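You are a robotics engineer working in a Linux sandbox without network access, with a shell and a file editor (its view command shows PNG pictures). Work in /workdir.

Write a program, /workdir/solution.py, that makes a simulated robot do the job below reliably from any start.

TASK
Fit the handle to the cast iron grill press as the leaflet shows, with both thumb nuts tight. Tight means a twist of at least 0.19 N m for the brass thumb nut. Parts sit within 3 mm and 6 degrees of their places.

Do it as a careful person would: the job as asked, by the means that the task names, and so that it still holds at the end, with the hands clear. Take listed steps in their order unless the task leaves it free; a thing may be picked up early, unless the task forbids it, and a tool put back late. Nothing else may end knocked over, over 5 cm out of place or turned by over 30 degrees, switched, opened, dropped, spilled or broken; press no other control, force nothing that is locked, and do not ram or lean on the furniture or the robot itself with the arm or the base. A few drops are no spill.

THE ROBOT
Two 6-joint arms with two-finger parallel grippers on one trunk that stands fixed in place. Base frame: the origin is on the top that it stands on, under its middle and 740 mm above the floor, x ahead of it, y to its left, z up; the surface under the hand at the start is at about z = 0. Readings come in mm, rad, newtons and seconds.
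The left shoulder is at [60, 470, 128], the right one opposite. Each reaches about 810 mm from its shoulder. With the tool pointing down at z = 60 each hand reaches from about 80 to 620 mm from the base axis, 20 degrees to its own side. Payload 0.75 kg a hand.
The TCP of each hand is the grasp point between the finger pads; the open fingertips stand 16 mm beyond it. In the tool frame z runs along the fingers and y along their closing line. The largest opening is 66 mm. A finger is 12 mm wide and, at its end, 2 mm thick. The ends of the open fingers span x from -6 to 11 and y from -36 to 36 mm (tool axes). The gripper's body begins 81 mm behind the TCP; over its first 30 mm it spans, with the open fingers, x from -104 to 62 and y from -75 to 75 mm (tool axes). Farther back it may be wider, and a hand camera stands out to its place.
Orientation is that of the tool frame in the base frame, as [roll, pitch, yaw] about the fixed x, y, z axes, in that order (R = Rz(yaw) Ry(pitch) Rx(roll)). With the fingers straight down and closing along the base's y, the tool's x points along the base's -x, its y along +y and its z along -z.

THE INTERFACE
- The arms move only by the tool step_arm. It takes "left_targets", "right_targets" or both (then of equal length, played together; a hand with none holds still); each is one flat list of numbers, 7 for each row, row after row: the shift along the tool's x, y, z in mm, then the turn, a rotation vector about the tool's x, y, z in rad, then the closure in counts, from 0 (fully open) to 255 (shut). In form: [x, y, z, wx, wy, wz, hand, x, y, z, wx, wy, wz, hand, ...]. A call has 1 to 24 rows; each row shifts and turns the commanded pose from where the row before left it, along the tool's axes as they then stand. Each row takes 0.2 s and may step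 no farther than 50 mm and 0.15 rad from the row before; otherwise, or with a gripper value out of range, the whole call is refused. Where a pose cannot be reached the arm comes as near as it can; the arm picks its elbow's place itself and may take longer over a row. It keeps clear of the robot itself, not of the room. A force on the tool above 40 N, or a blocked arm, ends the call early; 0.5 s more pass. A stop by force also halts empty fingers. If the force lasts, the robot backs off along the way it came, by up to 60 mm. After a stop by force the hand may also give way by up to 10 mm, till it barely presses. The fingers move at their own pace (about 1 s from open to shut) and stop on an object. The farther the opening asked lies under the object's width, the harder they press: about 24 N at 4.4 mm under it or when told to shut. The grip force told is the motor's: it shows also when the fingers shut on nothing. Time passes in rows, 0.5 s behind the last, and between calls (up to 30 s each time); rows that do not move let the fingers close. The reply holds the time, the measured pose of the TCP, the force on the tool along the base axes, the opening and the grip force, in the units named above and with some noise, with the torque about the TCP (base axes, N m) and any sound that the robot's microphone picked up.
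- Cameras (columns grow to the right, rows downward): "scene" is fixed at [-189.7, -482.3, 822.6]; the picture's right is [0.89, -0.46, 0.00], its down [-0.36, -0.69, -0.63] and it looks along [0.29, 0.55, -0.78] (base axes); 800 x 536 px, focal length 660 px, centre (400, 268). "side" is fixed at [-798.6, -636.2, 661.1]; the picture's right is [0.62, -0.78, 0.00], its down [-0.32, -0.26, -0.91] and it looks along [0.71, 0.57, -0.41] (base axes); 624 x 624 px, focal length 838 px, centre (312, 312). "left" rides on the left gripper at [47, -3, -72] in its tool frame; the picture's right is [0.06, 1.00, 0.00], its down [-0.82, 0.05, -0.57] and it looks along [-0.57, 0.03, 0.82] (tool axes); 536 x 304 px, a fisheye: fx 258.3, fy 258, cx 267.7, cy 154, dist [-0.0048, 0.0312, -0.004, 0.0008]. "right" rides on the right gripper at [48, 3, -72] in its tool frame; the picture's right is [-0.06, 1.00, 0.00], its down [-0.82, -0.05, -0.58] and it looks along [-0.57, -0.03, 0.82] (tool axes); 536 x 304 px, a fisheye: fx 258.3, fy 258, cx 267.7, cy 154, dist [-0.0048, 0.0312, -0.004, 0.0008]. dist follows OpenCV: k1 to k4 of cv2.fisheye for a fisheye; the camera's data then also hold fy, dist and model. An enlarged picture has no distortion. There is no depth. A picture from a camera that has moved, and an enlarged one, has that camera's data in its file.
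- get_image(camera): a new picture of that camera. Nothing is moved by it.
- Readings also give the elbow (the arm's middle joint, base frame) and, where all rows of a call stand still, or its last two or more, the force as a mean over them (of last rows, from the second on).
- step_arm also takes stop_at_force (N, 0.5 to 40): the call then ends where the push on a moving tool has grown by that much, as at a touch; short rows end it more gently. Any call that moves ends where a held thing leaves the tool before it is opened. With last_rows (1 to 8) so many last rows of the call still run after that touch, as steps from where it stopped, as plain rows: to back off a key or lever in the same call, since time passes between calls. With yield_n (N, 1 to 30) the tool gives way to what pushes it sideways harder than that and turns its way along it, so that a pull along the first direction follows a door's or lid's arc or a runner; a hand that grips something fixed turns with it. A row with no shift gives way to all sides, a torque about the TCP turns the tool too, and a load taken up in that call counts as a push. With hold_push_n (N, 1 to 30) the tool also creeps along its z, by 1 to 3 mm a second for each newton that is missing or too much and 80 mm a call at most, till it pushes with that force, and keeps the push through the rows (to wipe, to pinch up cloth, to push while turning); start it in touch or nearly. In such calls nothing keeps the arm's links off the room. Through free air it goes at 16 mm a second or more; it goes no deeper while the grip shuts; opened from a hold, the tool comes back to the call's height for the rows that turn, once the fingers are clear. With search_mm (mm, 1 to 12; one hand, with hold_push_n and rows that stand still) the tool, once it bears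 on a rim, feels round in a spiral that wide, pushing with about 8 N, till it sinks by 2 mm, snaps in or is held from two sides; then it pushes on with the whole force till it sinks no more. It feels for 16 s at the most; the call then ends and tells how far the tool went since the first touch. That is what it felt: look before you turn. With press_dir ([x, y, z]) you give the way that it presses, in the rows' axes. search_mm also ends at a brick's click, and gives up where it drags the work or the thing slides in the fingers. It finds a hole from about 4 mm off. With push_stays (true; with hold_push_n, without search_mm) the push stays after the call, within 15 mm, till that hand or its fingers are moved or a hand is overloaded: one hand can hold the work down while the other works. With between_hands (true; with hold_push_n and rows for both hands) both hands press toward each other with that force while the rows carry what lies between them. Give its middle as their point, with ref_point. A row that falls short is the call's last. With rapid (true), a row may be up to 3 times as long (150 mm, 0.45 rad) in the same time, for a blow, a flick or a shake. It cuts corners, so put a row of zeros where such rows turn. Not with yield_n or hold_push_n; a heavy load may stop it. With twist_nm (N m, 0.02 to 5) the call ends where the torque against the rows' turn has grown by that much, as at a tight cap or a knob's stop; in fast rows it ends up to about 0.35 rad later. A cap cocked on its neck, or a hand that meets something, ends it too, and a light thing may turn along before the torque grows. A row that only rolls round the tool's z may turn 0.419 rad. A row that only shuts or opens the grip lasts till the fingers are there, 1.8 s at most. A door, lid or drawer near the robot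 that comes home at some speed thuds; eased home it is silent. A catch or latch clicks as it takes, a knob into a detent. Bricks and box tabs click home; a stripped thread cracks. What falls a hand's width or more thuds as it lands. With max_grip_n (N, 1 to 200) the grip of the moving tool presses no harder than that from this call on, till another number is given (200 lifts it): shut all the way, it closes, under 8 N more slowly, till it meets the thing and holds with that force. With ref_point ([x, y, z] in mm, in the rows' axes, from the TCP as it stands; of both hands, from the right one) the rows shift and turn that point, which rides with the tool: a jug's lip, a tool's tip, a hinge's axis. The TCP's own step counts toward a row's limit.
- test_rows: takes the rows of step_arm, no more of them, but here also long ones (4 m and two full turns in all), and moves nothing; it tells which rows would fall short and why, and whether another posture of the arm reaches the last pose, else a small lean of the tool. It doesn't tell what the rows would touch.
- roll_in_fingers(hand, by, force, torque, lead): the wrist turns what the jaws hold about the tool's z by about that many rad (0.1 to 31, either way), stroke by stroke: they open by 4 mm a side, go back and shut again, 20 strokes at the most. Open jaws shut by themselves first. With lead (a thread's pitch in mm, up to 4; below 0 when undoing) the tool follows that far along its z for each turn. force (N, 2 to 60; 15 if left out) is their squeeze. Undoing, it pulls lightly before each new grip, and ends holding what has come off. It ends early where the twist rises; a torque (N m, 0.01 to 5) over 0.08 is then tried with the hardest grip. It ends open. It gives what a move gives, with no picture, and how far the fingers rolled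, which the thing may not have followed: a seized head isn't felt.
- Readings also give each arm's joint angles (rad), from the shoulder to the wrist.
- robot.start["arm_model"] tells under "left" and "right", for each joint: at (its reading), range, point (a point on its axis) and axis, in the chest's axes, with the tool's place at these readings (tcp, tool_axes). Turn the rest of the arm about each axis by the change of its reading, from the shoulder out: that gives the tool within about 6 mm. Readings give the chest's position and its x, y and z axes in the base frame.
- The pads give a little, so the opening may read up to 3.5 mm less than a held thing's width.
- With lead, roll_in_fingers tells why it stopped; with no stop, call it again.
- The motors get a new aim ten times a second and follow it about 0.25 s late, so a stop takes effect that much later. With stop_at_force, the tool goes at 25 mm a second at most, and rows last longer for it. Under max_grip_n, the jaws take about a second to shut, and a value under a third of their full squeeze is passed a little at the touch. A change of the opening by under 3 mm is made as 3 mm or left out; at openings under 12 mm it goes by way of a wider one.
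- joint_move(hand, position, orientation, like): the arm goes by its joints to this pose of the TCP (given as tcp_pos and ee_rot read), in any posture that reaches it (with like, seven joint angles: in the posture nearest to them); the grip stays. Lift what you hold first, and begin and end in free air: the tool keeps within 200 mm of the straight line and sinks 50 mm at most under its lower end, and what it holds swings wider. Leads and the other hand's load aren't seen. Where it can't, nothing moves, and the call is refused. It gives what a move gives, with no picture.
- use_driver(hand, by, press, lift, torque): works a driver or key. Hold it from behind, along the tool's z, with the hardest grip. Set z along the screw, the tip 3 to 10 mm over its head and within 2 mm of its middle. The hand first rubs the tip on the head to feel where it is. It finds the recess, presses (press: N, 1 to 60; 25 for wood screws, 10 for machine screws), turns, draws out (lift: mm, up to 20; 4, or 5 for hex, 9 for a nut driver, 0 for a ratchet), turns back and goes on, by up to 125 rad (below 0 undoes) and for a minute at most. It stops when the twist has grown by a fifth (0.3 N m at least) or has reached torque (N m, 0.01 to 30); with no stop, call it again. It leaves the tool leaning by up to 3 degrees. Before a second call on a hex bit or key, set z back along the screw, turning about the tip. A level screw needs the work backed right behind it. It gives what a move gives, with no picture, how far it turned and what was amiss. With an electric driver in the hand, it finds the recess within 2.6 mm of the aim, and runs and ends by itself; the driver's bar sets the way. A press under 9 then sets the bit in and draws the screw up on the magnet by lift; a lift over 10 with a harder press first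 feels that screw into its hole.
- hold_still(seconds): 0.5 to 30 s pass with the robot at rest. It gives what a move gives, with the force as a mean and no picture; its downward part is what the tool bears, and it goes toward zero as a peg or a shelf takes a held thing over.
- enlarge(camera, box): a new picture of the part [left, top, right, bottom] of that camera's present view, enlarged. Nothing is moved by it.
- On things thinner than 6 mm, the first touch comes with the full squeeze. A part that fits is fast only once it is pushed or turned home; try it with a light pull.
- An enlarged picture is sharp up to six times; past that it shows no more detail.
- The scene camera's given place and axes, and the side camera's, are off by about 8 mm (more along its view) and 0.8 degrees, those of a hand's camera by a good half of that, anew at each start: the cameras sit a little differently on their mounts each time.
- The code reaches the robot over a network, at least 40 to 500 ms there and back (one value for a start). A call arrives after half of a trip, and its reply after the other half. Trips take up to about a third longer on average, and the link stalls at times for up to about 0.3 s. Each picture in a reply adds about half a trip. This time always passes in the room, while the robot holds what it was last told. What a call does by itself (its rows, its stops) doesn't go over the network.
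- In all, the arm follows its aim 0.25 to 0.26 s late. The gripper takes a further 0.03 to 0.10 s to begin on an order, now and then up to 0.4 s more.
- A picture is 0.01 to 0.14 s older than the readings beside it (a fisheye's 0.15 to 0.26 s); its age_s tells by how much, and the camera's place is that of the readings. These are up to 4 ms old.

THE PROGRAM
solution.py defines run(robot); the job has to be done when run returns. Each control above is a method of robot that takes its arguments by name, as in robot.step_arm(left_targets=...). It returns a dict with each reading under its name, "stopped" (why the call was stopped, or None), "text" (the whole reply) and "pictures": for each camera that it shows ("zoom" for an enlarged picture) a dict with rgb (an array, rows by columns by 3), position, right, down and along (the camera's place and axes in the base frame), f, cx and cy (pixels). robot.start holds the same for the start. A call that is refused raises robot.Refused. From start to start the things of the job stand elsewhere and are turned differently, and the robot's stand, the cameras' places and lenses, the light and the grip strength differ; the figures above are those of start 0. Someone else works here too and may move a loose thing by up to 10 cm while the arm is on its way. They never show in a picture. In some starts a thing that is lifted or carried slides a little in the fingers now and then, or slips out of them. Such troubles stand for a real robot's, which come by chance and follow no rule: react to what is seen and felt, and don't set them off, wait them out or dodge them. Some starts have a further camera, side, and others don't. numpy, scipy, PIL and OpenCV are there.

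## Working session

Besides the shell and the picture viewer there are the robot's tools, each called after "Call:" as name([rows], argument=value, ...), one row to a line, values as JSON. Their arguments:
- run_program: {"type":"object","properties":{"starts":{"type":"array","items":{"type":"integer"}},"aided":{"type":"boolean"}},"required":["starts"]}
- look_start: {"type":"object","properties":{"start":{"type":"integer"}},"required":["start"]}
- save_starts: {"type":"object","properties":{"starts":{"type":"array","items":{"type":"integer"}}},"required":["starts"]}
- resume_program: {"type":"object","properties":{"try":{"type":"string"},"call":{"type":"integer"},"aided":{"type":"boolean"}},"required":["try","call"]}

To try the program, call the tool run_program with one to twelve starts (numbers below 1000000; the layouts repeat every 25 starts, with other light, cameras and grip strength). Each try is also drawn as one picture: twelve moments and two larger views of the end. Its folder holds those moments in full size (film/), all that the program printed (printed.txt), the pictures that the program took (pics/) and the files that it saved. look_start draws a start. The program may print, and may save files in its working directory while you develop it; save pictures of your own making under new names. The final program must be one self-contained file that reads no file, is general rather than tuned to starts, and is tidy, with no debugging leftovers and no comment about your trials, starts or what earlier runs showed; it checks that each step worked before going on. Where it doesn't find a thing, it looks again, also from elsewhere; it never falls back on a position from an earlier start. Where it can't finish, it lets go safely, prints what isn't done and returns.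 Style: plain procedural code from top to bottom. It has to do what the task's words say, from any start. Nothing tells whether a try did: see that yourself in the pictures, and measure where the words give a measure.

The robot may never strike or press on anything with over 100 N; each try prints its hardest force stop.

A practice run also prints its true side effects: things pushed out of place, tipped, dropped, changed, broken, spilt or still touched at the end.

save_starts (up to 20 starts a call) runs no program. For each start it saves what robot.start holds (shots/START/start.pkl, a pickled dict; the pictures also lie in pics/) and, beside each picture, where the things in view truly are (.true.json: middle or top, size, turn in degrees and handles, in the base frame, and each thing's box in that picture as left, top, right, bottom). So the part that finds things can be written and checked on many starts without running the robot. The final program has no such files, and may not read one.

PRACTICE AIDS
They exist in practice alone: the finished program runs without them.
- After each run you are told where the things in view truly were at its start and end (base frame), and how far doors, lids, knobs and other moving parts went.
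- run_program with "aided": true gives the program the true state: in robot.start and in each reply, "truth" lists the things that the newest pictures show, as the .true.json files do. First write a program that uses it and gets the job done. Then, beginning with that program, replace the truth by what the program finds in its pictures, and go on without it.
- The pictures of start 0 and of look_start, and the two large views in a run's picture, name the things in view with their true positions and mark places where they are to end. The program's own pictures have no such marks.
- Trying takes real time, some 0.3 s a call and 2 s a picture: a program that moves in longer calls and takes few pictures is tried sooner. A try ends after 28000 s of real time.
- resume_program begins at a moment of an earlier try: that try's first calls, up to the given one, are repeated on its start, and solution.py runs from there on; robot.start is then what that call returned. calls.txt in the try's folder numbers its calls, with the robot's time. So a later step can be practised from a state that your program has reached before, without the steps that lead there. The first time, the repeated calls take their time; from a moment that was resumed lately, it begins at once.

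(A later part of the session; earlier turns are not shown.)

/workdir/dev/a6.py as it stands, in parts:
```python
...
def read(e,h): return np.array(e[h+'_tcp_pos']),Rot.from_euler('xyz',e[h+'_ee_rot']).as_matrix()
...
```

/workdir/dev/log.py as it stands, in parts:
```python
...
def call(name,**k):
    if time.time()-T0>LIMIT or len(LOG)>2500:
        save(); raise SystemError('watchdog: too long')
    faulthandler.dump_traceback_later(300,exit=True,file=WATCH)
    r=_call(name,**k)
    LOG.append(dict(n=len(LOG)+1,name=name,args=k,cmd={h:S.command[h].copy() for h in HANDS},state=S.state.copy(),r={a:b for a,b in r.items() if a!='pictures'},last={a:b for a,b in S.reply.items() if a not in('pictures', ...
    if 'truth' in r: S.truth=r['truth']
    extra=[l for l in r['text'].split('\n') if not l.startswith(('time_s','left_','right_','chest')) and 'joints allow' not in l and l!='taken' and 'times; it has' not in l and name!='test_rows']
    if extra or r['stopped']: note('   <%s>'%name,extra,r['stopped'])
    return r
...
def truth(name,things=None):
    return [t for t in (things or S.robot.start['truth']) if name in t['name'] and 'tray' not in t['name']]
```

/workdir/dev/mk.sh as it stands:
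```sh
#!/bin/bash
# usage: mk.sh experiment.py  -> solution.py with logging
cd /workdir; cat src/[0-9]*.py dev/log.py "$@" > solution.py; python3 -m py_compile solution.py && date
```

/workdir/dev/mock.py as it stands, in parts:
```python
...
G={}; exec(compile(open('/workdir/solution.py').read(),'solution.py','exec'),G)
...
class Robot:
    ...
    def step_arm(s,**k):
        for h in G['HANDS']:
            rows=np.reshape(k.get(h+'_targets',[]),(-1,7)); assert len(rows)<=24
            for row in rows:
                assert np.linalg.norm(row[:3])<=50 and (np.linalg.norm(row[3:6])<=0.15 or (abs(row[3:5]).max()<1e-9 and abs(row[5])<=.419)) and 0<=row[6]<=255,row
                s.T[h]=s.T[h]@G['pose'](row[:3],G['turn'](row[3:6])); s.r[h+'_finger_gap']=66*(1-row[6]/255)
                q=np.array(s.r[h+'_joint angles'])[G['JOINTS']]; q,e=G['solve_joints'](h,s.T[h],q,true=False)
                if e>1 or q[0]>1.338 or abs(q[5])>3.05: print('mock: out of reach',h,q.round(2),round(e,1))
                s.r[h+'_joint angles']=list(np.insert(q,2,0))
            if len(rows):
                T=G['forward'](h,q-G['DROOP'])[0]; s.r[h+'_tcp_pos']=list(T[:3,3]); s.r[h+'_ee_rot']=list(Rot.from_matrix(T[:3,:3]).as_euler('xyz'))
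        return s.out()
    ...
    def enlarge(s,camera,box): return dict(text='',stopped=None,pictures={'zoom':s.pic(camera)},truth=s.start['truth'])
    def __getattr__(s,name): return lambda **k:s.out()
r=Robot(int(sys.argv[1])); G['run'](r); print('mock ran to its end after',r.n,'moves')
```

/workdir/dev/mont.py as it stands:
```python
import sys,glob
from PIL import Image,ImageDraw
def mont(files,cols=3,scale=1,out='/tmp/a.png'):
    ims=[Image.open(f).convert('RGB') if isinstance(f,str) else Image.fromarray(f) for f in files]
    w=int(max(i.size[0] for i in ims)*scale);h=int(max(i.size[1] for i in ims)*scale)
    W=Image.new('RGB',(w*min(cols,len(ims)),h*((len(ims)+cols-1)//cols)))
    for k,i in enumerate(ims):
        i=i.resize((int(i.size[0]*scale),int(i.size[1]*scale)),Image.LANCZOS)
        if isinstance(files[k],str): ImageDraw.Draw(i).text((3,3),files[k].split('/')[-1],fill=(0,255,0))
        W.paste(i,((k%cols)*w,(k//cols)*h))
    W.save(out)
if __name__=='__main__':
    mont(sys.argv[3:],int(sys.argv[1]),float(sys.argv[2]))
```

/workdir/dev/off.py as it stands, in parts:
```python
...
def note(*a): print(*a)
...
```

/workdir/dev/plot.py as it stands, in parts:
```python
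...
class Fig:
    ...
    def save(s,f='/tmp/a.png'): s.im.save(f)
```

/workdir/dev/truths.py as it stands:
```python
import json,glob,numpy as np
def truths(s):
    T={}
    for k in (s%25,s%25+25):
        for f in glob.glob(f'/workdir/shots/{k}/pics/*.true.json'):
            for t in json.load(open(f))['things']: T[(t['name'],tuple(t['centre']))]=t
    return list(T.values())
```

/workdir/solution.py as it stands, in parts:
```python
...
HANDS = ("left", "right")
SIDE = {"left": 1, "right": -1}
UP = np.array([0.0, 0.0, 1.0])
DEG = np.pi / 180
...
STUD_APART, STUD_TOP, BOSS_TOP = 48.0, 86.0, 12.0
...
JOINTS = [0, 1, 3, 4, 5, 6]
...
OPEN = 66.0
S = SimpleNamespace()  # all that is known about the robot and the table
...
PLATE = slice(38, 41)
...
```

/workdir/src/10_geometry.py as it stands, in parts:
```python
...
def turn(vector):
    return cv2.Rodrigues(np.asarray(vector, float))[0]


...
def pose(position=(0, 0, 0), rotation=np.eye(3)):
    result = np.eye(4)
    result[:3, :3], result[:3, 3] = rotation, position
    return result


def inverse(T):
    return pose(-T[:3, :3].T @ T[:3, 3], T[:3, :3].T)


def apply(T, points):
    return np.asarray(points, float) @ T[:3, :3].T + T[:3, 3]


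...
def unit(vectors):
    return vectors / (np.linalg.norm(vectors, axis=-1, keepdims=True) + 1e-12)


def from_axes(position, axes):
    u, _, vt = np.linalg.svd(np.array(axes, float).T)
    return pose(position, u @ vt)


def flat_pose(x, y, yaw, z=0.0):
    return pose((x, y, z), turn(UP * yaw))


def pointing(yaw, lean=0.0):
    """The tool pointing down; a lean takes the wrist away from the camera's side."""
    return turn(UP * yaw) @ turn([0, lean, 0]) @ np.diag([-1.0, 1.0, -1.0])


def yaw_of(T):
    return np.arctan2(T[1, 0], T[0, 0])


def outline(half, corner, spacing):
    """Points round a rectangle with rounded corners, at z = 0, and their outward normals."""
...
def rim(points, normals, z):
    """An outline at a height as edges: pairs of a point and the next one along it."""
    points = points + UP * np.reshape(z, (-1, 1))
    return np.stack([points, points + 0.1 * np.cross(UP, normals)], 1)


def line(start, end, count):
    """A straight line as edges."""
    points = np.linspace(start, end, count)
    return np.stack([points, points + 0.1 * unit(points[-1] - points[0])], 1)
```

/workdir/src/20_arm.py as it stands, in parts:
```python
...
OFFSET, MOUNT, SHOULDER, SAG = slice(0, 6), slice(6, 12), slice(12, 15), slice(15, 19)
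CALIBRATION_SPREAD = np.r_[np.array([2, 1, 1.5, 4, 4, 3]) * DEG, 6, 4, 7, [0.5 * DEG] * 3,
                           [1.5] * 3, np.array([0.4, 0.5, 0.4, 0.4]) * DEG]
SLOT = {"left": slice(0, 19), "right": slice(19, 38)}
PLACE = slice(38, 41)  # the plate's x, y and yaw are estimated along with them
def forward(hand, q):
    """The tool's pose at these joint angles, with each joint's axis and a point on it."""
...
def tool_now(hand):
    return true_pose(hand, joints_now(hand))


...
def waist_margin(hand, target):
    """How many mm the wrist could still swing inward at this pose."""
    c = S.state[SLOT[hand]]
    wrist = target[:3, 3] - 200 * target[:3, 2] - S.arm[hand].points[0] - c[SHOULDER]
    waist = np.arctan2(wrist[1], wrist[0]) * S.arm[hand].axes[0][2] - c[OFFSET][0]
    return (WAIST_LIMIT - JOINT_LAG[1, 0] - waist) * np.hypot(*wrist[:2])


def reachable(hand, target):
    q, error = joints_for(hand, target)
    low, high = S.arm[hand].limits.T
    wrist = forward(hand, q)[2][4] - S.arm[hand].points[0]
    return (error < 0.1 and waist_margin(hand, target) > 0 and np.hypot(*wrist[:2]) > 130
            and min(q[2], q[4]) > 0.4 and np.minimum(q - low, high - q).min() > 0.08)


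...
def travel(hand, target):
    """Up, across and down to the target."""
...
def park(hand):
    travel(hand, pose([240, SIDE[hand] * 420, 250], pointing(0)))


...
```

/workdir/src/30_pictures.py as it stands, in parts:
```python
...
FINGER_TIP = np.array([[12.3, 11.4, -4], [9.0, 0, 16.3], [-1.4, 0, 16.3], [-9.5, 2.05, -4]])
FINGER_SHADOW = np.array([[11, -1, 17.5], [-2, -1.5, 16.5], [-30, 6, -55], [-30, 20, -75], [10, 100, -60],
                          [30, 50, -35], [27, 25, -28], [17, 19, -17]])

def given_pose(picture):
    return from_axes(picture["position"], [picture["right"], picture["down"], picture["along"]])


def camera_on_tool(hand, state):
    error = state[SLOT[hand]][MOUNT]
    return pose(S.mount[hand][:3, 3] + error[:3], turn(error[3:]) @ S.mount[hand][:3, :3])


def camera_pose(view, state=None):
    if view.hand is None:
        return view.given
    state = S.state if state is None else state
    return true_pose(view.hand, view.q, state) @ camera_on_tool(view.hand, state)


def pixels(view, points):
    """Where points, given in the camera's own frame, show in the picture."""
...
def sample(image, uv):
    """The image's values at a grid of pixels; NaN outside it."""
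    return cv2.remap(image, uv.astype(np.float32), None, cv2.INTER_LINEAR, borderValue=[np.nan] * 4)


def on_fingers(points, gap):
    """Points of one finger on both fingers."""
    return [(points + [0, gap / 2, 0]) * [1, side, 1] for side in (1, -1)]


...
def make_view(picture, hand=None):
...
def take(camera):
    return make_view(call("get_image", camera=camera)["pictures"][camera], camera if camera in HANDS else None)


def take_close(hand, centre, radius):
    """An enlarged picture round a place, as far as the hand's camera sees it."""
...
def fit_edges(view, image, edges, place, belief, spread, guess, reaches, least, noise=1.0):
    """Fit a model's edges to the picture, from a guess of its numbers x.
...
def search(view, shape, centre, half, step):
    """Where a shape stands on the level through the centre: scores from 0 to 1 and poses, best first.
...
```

View /tmp/a.png

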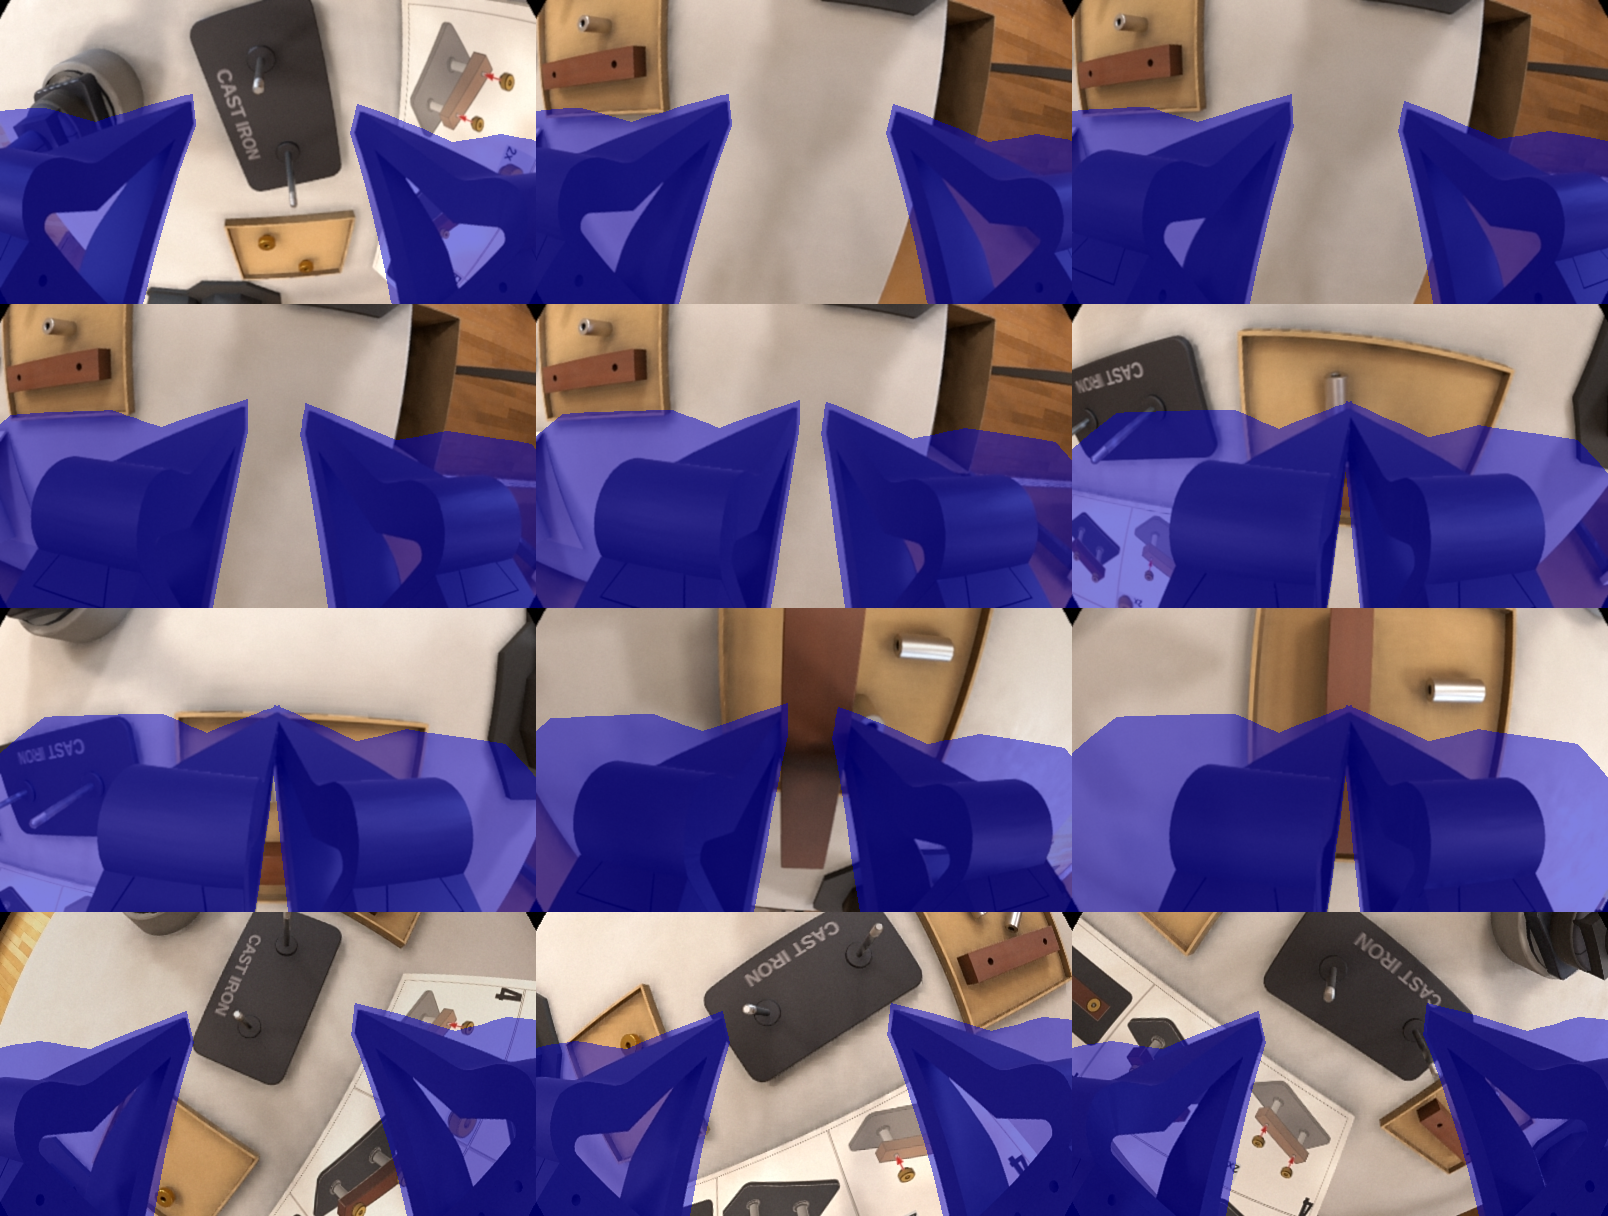

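```bash
cd /workdir && python3 - <<'E'
s=open('src/30_pictures.py').read()
s=s.replace("""[10, 100, -60],
                          [30, 50, -35], [27, 25, -28], [17, 19, -17]])""","""[15, 100, -62],
                          [21, 52, -36], [17, 25, -25], [15, 21, -20]])""")
open('src/30_pictures.py','w').write(s)
E
cat > src/40_table.py <<'E'
# ---------------------------------------------------------------- what is in the way

def plate_pose():
    return flat_pose(*S.state[PLACE])


def seat(stud, z, plate=None):
    """The pose at a height on a stud (1 or -1, along the plate's x), or midway between the two (0)."""
    return (plate_pose() if plate is None else plate) @ pose([stud * HANDLE.holes[1], 0, z])


def block(T, half, low, high):
    return inverse(T @ pose(UP * (low + high) / 2)), np.r_[half, (high - low) / 2]


def surroundings():
    """The robot's mast, the leaflet and the trays, as blocks."""
    blocks = [block(np.eye(4), (48, 48), 0, 100), block(pose([-40, 0, 0]), (65, 30), 0, 600)]
    foot = S.leaflet
    if foot is None:
        corners = apply(plate_pose(), outline(PLATE.half, PLATE.corner, 10)[0])
        foot = pose([corners[:, 0].max() + 20, 0, 0])
    blocks.append(block(foot @ pose(rotation=turn([0, -LEAFLET_SLOPE, 0])), (310, 420), -150, 0))
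    for hand, T in S.trays.items():
        half = np.array(TRAYS[hand].half)
        blocks.append(block(T, half, 0, TRAY_FLOOR))
        for axis, side in product((0, 1), (1, -1)):
            along = np.arange(3) == axis
            wall = T @ pose(along * side * (half[axis] - TRAY_WALL / 2))
            blocks.append(block(wall, np.where(along[:2], TRAY_WALL / 2, half), 0, TRAYS[hand].top))
    return blocks


def obstacles(but=None):
    """All that the gripper must keep clear of."""
    blocks = surroundings() + [block(np.eye(4), (2000, 2000), -100, 0), block(plate_pose(), PLATE.half, 0, PLATE.top)]
    blocks += [block(seat(stud, 0), (3, 3), 0, STUD_TOP) for stud in (1, -1)]
    return blocks + [block(part.pose, part.shape.half, 0, part.shape.top) for part in S.loose if part is not but]


def distances(points, blocks):
    """From each point to the nearest block; below zero inside one."""
    beyond = np.array([np.abs(apply(into, points)) - half for into, half in blocks])
    return (np.linalg.norm(np.maximum(beyond, 0), axis=2) + np.minimum(beyond.max(2), 0)).min(0)


def clearance(tool, gap, blocks):
    """The room round the gripper at this pose, beyond what is owed to errors."""
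    finger = np.array([[x, y, 16 - back] for back in (0, 5, 11, 20, 32, 46, 60, 76)
                       for x in (-1.5 - 0.4 * back, 3.5, 9 + 0.17 * back) for y in (0, 2 + 0.47 * back)])
    body = list(product(np.linspace(-104, 62, 9), np.linspace(-75, 75, 7), (-81, -111)))
    wrist = list(product((-55, 55), (-55, 55), (-170, -240)))
    points = np.vstack(on_fingers(finger, gap) + [body, wrist])
    return (distances(apply(tool, points), blocks) - np.minimum(1 + 0.07 * (16 - points[:, 2]), 10)).min()


def viewpoint(hand, centre, yaw, lean, distance, ahead=20 * DEG):
    """The free pose nearest to the wished one from which the camera sees a place, that far ahead of the tool's z."""
    blocks, camera = obstacles(), camera_on_tool(hand, S.state)[:3, 3]
    changes = product((0, 25, -25, 50, -50, 90, -90), (0, 8, -8, 16, -16, 28, -28), (0, 12, -12), (0, 30, 70))
    for swing, tip, aside, back in sorted(changes, key=lambda c: np.linalg.norm(np.divide(c, (3, 1, 1, 3)))):
        R = pointing(yaw + swing * DEG, lean + tip * DEG)
        sight = unit(np.array([-np.tan(ahead), np.tan(aside * DEG), 1]))
        tool = pose(centre - R @ (sight * (distance + back) + camera), R)
        if waist_margin(hand, tool) > 3 and clearance(tool, OPEN, blocks) > 15 and reachable(hand, tool):
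            return tool
    return None


def go_to_look(hand, centre, yaw, lean, distance):
    tool = viewpoint(hand, centre, yaw, lean, distance)
    if tool is not None:
        travel(hand, tool)
    return tool is not None


# ---------------------------------------------------------------- calibration, plate and leaflet

def begin(robot):
    S.robot, S.reply = robot, robot.start
    S.chest = UP * robot.start["chest position"][2]
    S.state = np.zeros(41)
    S.spread = np.diag(np.r_[CALIBRATION_SPREAD, CALIBRATION_SPREAD, 1, 1, 1] ** 2)
    S.arm, S.command, S.grip, S.lag, S.mount, S.lens, S.last_look = ({} for _ in range(7))
    for hand in HANDS:
        model = robot.start["arm_model"][hand]
        pick = {key: np.array(model[key], float)[JOINTS] for key in ("axis", "point", "at", "range")}
        S.arm[hand] = SimpleNamespace(axes=unit(pick["axis"]), points=pick["point"], rest=pick["at"],
                                      limits=pick["range"], tool=from_axes(model["tcp"], model["tool_axes"]))
        S.command[hand] = forward(hand, pick["at"])[0]
        S.mount[hand] = inverse(S.command[hand]) @ given_pose(robot.start["pictures"][hand])
        S.lens[hand] = make_view(robot.start["pictures"][hand])
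        S.grip[hand], S.lag[hand], S.last_look[hand] = 0, JOINT_LAG.copy(), pick["at"]
    S.leaflet, S.trays, S.loose = None, {}, []


def forget(which, spread):
    """Drop what is known of some numbers of the state, but for this spread."""
    S.spread[which], S.spread[:, which] = 0, 0
    S.spread[which, which] = np.diag(np.square(spread))


def spot_plate(view):
    """The plate's x, y and yaw as they seem in a picture, the yaw nearest to the known one; or None."""
    found = search(view, PLATE, np.array([200, 0, 0]), 300, 3)
    if not found or found[0][0] < 0.35:
        return None
    T, known = found[0][1], S.state[PLACE][2]
    return np.r_[T[:2, 3], known + (yaw_of(T) - known + np.pi / 2) % np.pi - np.pi / 2]


def fit_plate(view, place, reaches):
    """Update the calibration and the plate's place from its outline, first taken to be at this place."""
    hand, guess = view.hand, np.r_[S.state[:PLACE.start], place]
    offsets = np.arange(len(guess))[SLOT[hand]][OFFSET]
    S.spread[offsets, offsets] += 0.002 ** 2 * np.abs(view.q - S.last_look[hand]).sum()
    S.last_look[hand] = view.q

    def in_camera(x):
        return inverse(camera_pose(view, x)) @ flat_pose(*x[PLACE])

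    points, normals = outline(PLATE.half, PLATE.corner, 4)
    near = ((inverse(in_camera(guess))[:3, 3] - points) * normals).sum(1) > 0
    edges = rim(points, normals, np.where(near, 0, PLATE.top))
    fit = fit_edges(view, view.log.mean(2), edges, in_camera, S.state, S.spread, guess, reaches, 0.25)
    good = fit.share > 0.6 and fit.count > 30 and fit.surprise < 6
    note("plate", hand, good, round(fit.share, 2), fit.count, round(fit.surprise, 1), fit.x[SLOT[hand]][:6] / DEG, fit.x[SLOT[hand]][6:9], fit.x[38:40], round(fit.x[40] / DEG, 2), np.sqrt(np.diag(fit.spread))[38:40])
    if good:
        S.state, S.spread = fit.x, fit.spread
    return good


def fit_fingers(hand):
    """Update the camera's place on the tool from the outline of the fingertips."""
    view = take_close(hand, apply(tool_now(hand), [0, 0, 10]), 45)
    edges = []
    for side, tip in zip((1, -1), on_fingers(FINGER_TIP, view.gap)):
        edges += [line(a + 0.1 * (b - a), b + 0.1 * (a - b), 8) for a, b in zip(tip[::-side], tip[::-side][1:])]
    fit = fit_edges(view, view.whole.mean(2), np.vstack(edges), lambda x: inverse(camera_on_tool(hand, x)),
                    S.state, S.spread, S.state, (20, 12, 6, 3), 0.25, noise=2.5)
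    note("fingers", hand, round(fit.share, 2), fit.count, round(fit.surprise, 1), S.state[SLOT[hand]][6:9], fit.x[SLOT[hand]][6:9])
    if fit.share > 0.7 and fit.surprise < 6:
        S.state, S.spread = fit.x, fit.spread


def calibrate(hand):
    """Look at the plate from all round. Tells the pictures, or None if they don't agree."""
    S.state[SLOT[hand]] = 0
    forget(SLOT[hand], CALIBRATION_SPREAD)
    views = []
    for yaw, lean, distance in ((20, 25, 290), (-40, 5, 250), (-90, 0, 240), (60, 35, 250), (115, 20, 230),
                                (170, -10, 260), (5, 10, 220)):
        if not go_to_look(hand, plate_pose()[:3, 3], SIDE[hand] * yaw * DEG, lean * DEG, distance):
            continue
        view = take(hand)
        place = spot_plate(view) if len(views) < 3 else S.state[PLACE]
        if place is not None and fit_plate(view, place, (12, 8, 5, 3, 2, 2)):
            views.append(view)
    return views if len(views) >= 6 else None


def find_leaflet(views):
    """The foot of the sloping plane ahead of the plate on which the pictures agree."""
    across, up = np.meshgrid(np.arange(-170, 170, 4.0), np.arange(10, 150, 4.0))
    sheet = np.dstack([up * np.cos(LEAFLET_SLOPE), across, up * np.sin(LEAFLET_SLOPE)])
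    greys = [view.log.mean(2) for view in views]
    prints = [np.clip(cv2.GaussianBlur(g, (0, 0), 1.5) - cv2.GaussianBlur(g, (0, 0), 4), -0.1, 0.1) for g in greys]
    cameras = [inverse(camera_pose(view)) for view in views]

    def agreement(foot):
        seen = np.nan_to_num([sample(image, pixels(view, apply(camera @ flat_pose(*foot), sheet)))
                              for view, image, camera in zip(views, prints, cameras)])
        return (seen.sum(0) ** 2 - (seen ** 2).sum(0)).sum()

    x, y = S.state[PLACE][:2]
    x, y, yaw = max(product(x + np.arange(50, 260, 5), [y], np.arange(-21, 22, 3) * DEG), key=agreement)
    return flat_pose(*max(product(x + np.arange(-4, 5), [y], yaw + np.arange(-2, 3) * DEG), key=agreement))


E
cat > dev/e7.py <<'E'
def run(robot):
    begin(robot)
    for h in HANDS: park(h)
    S.state[PLACE]=spot_plate(take('scene')); forget(PLACE,[20,20,.1])
    for h in HANDS:
        sg=SIDE[h]
        vs=calibrate(h)
        if vs is None: note('CALIB FAILED'); park(h); continue
        S.leaflet=find_leaflet(vs); t=truth('leaflet')
        if t: t=t[0]; a=(t['yaw']+90)*DEG; note('leaflet',S.leaflet[:2,3],round(yaw_of(S.leaflet)/DEG),'truth',round(t['centre'][0]-96.5/np.cos(a)-np.tan(a)*(S.leaflet[1,3]-t['centre'][1])),t['yaw']+90,'plate shift',S.state[38:40]-truth('plate')[0]['centre'][:2] if truth('plate') else '')
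        for stud,yaw,lean in ((1,0,0),(-1,90,20)):
            c=seat(stud,STUD_TOP)[:3,3]
            if go_to_look(h,c,sg*yaw*DEG,lean*DEG,150): take_close(h,c,25)
        for k,(x,y) in enumerate(((120,210),(200,140),(40,270))):
            c=np.array([x,sg*y,0.])
            if go_to_look(h,c,0,20*DEG,330):
                take_close(h,c,400)
                if k==0: fit_fingers(h)
            else: note('no viewpoint',k)
        park(h)
    save()
E
python3 - <<'E'
s=open('/workdir/dev/mock.py').read()
s=s.replace("G['DROOP']","G['JOINT_LAG'].mean(0)")
s=s.replace("    def __getattr__","""    def joint_move(s,hand,position,orientation,like):
        s.T[hand]=G['pose'](position,Rot.from_euler('xyz',orientation).as_matrix()); return s.step_arm(**{hand+'_targets':[0]*6+[255*(1-min(66,s.r[hand+'_finger_gap'])/66)]})
    def __getattr__""")
s=s.replace("r=Robot(int(sys.argv[1]));","""import types
_fit=G['fit_edges']
def fit(*a,**k):
    f=_fit(*a,**k); return types.SimpleNamespace(x=np.array(a[4],float),spread=np.array(a[5]),share=1,count=99,surprise=0)
G['fit_edges']=fit
_spot=G['spot_plate']
G['spot_plate']=lambda v:_spot(v) if v.hand is None else G['S'].state[38:].copy()
r=Robot(int(sys.argv[1]));""")
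open('/workdir/dev/mock.py','w').write(s)
E
dev/mk.sh dev/e7.py && time timeout 300 python3 dev/mock.py 4 | tail -3; cut -c1-150 /tmp/mock/notes.txt | tail -5
```

```text
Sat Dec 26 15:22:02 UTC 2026
mock ran to its end after 62 moves
[85 0s]    <joint_move> [''] None
[86 0s]    <step_arm> [''] None
[87 0s]    <enlarge> [''] None
[88 0s]    <joint_move> [''] None
[89 0s]    <step_arm> [''] None
real	0m12.615s
user	0m12.436s
sys	0m0.203s
```

```bash
cd /workdir && sed -i 's/tip\[::-side\], tip\[::-side\]/tip[::side], tip[::side]/' src/40_table.py && cat > dev/b8.py <<'E'
from off import *
import time
for s in (16,17):
    V=views(f'011_start{s}'); k=sorted(V); S.state=np.zeros(41); S.reply=V[k[0]].e['last']
    S.state[PLACE]=spot_plate(make_view(S.robot.start['pictures']['scene'])); forget(PLACE,[20,20,.1])
    for h in HANDS:
        vs=[V[i] for i in k if V[i].hand==h]; n=0; good=[]
        for v in vs[:7]:
            if v.dist is None: break
            p=spot_plate(v) if n<3 else S.state[PLACE]; n+=1
            if p is not None and fit_plate(v,p,(12,8,5,3,2,2)): good.append(v)
        t0=time.time(); T=find_leaflet(good); t=[t for t in truths(s) if 'leaflet' in t['name']][0]; a=(t['yaw']+90)*DEG
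        print('leaflet',T[:2,3],round(yaw_of(T)/DEG),'truth',round(t['centre'][0]-96.5/np.cos(a)-np.tan(a)*(T[1,3]-t['centre'][1])),t['yaw']+90,time.time()-t0)
        for v in [v for v in vs if v.dist is None][:2]:
            S.reply=v.e['last']; take_close=lambda *a:v; exec("import off; off.take_close=take_close; off.fit_fingers(h)")
E
python3 dev/b8.py
```

```text
plate left True 1.0 118 0.9 [ 0.04 -0.05 -0.28  1.09 -2.9  -0.23] [ 0.1  -0.08  0.86] [183.19 -37.01] -80.48 [13.55  9.6 ]
plate left True 0.99 116 0.6 [ 0.13 -0.07 -0.11  1.01 -2.85 -0.33] [-0.46 -1.33 -1.02] [183.98 -35.12] -80.71 [13.    5.65]
plate left True 1.0 93 0.8 [ 0.02 -0.02 -0.18  1.18 -2.52 -0.69] [ 0.44 -2.61 -0.13] [183.46 -36.  ] -81.1 [12.85  4.6 ]
plate left True 1.0 107 0.6 [ 0.13 -0.14 -0.08  1.04 -2.71 -0.34] [-0.1  -3.19  0.41] [183.72 -36.9 ] -80.74 [12.83  4.32]
plate left True 1.0 111 0.5 [ 0.08 -0.16 -0.07  1.13 -2.78 -0.27] [-0.26 -3.29  0.35] [183.59 -36.89] -80.69 [12.81  4.13]
plate left True 0.98 122 0.7 [ 0.02 -0.11 -0.04  1.09 -2.7  -0.1 ] [ 0.08 -2.81 -0.36] [183.35 -36.61] -80.47 [12.8   4.05]
leaflet [305.35 -36.61] 6 truth 303 5.0 2.0488243103027344
fingers left 1.0 46 1.0 [ 0.08 -2.81 -0.36] [ 0.49 -3.34 -1.55]
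fingers left 1.0 48 0.2 [ 0.49 -3.34 -1.55] [ 0.51 -3.36 -1.59]
plate right True 1.0 116 1.6 [-1.91 -0.27  0.05  3.74 -0.54  0.76] [-2.07 -0.62 -2.07] [188.62 -34.89] -79.75 [5.97 2.79]
plate right True 1.0 104 0.9 [-2.45 -0.05 -0.27  4.03 -0.14  0.48] [-1.96 -1.67 -0.09] [188.77 -34.43] -79.78 [5.11 2.37]
plate right True 0.99 102 0.8 [-2.64 -0.15 -0.06  4.54 -0.16  0.5 ] [-1.92 -2.    1.11] [187.35 -34.34] -80.04 [4.43 2.22]
plate right True 1.0 100 0.6 [-2.52 -0.33 -0.02  4.49 -0.28  0.65] [-2.24 -1.62  1.24] [187.1  -33.94] -80.18 [4.28 2.13]
plate right True 1.0 97 0.6 [-2.47 -0.25  0.03  4.57 -0.42  0.79] [-2.08 -1.45  0.85] [187.   -33.79] -80.24 [4.2  2.04]
plate right True 0.99 114 0.7 [-2.51 -0.28  0.08  4.53 -0.5   0.85] [-1.52 -1.66  0.43] [186.67 -33.73] -80.32 [4.03 2.01]
leaflet [306.67 -33.73] 5 truth 303 5.0 2.2134923934936523
fingers right 1.0 46 1.3 [-1.52 -1.66  0.43] [-1.65 -1.76 -1.37]
fingers right 0.98 47 0.1 [-1.65 -1.76 -1.37] [-1.64 -1.76 -1.41]
plate left True 1.0 109 1.5 [-1.5   0.03  0.12  1.81  1.98  0.39] [-1.2  -0.17 -1.74] [262.82 -23.91] 89.22 [13.42 10.62]
plate left True 1.0 111 0.8 [-1.4   0.26  0.05  2.17  1.26  1.09] [-2.39 -0.11 -2.57] [264.36 -27.57] 90.06 [12.7   7.18]
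plate left True 0.98 93 0.9 [-1.47  0.21 -0.2   2.32  1.39  1.62] [-2.44 -1.57 -0.29] [264.91 -29.81] 90.42 [12.49  6.26]
plate left True 1.0 103 0.7 [-1.35  0.1  -0.19  2.3   1.12  2.18] [-3.06 -1.74  0.35] [265.3  -31.39] 91.02 [12.45  5.8 ]
plate left True 1.0 98 0.4 [-1.36  0.18 -0.18  2.38  0.94  2.39] [-2.85 -1.68  0.17] [265.39 -31.82] 91.2 [12.43  5.64]
plate left True 1.0 93 0.2 [-1.38  0.16 -0.2   2.36  0.97  2.34] [-2.84 -1.7   0.1 ] [265.36 -31.68] 91.16 [12.42  5.57]
plate left True 1.0 107 0.5 [-1.44  0.14 -0.19  2.32  0.99  2.3 ] [-2.72 -2.03  0.15] [265.5  -31.81] 91.06 [12.41  5.53]
leaflet [403.5  -31.81] -9 truth 404 -10.0 2.1609179973602295
fingers left 1.0 45 1.0 [-2.72 -2.03  0.15] [-2.44 -2.56 -1.03]
fingers left 1.0 48 0.2 [-2.44 -2.56 -1.03] [-2.45 -2.57 -1.08]
plate right True 0.98 96 1.0 [ 0.63 -0.08 -0.11 -2.53 -1.9  -1.02] [ 0.2  -0.25  0.98] [269.26 -30.67] 91.48 [5.92 3.19]
plate right True 1.0 111 0.8 [ 1.35 -0.2  -0.06 -3.06 -2.26 -0.4 ] [-1.57  0.08 -0.97] [269.14 -31.13] 91.55 [4.18 2.46]
plate right True 0.99 102 1.0 [ 1.33 -0.11  0.46 -3.26 -2.68 -0.8 ] [ 0.49  0.18 -3.43] [268.78 -31.63] 91.64 [3.79 2.26]
plate right True 1.0 98 0.6 [ 1.27 -0.06  0.36 -3.19 -2.77 -0.88] [ 1.05 -0.21 -4.41] [269.02 -31.57] 91.69 [3.7  2.17]
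plate right True 1.0 96 0.8 [ 1.32  0.17  0.41 -2.95 -3.07 -0.79] [ 1.66 -0.4  -5.24] [268.96 -31.33] 91.58 [3.68 2.12]
plate right True 1.0 103 0.4 [ 1.3   0.15  0.39 -3.02 -3.   -0.75] [ 1.77 -0.33 -5.51] [268.68 -31.51] 91.57 [3.63 2.08]
plate right True 1.0 107 0.3 [ 1.29  0.17  0.43 -3.05 -3.07 -0.8 ] [ 1.95 -0.38 -5.62] [268.69 -31.48] 91.56 [3.54 2.05]
leaflet [404.69 -31.48] -10 truth 404 -10.0 1.3932390213012695
fingers right 0.98 47 1.7 [ 1.95 -0.38 -5.62] [ 2.52 -1.83 -7.94]
fingers right 0.98 47 0.2 [ 2.52 -1.83 -7.94] [ 2.54 -1.84 -8.01]
```

```bash
cd /workdir && sed -i "s/if not l.startswith(('time_s'/if l and not l.startswith(('time_s'/" dev/log.py && dev/mk.sh dev/e7.py && timeout 300 python3 dev/mock.py 21 | tail -3
```

```text
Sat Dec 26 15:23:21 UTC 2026
mock ran to its end after 63 moves
```

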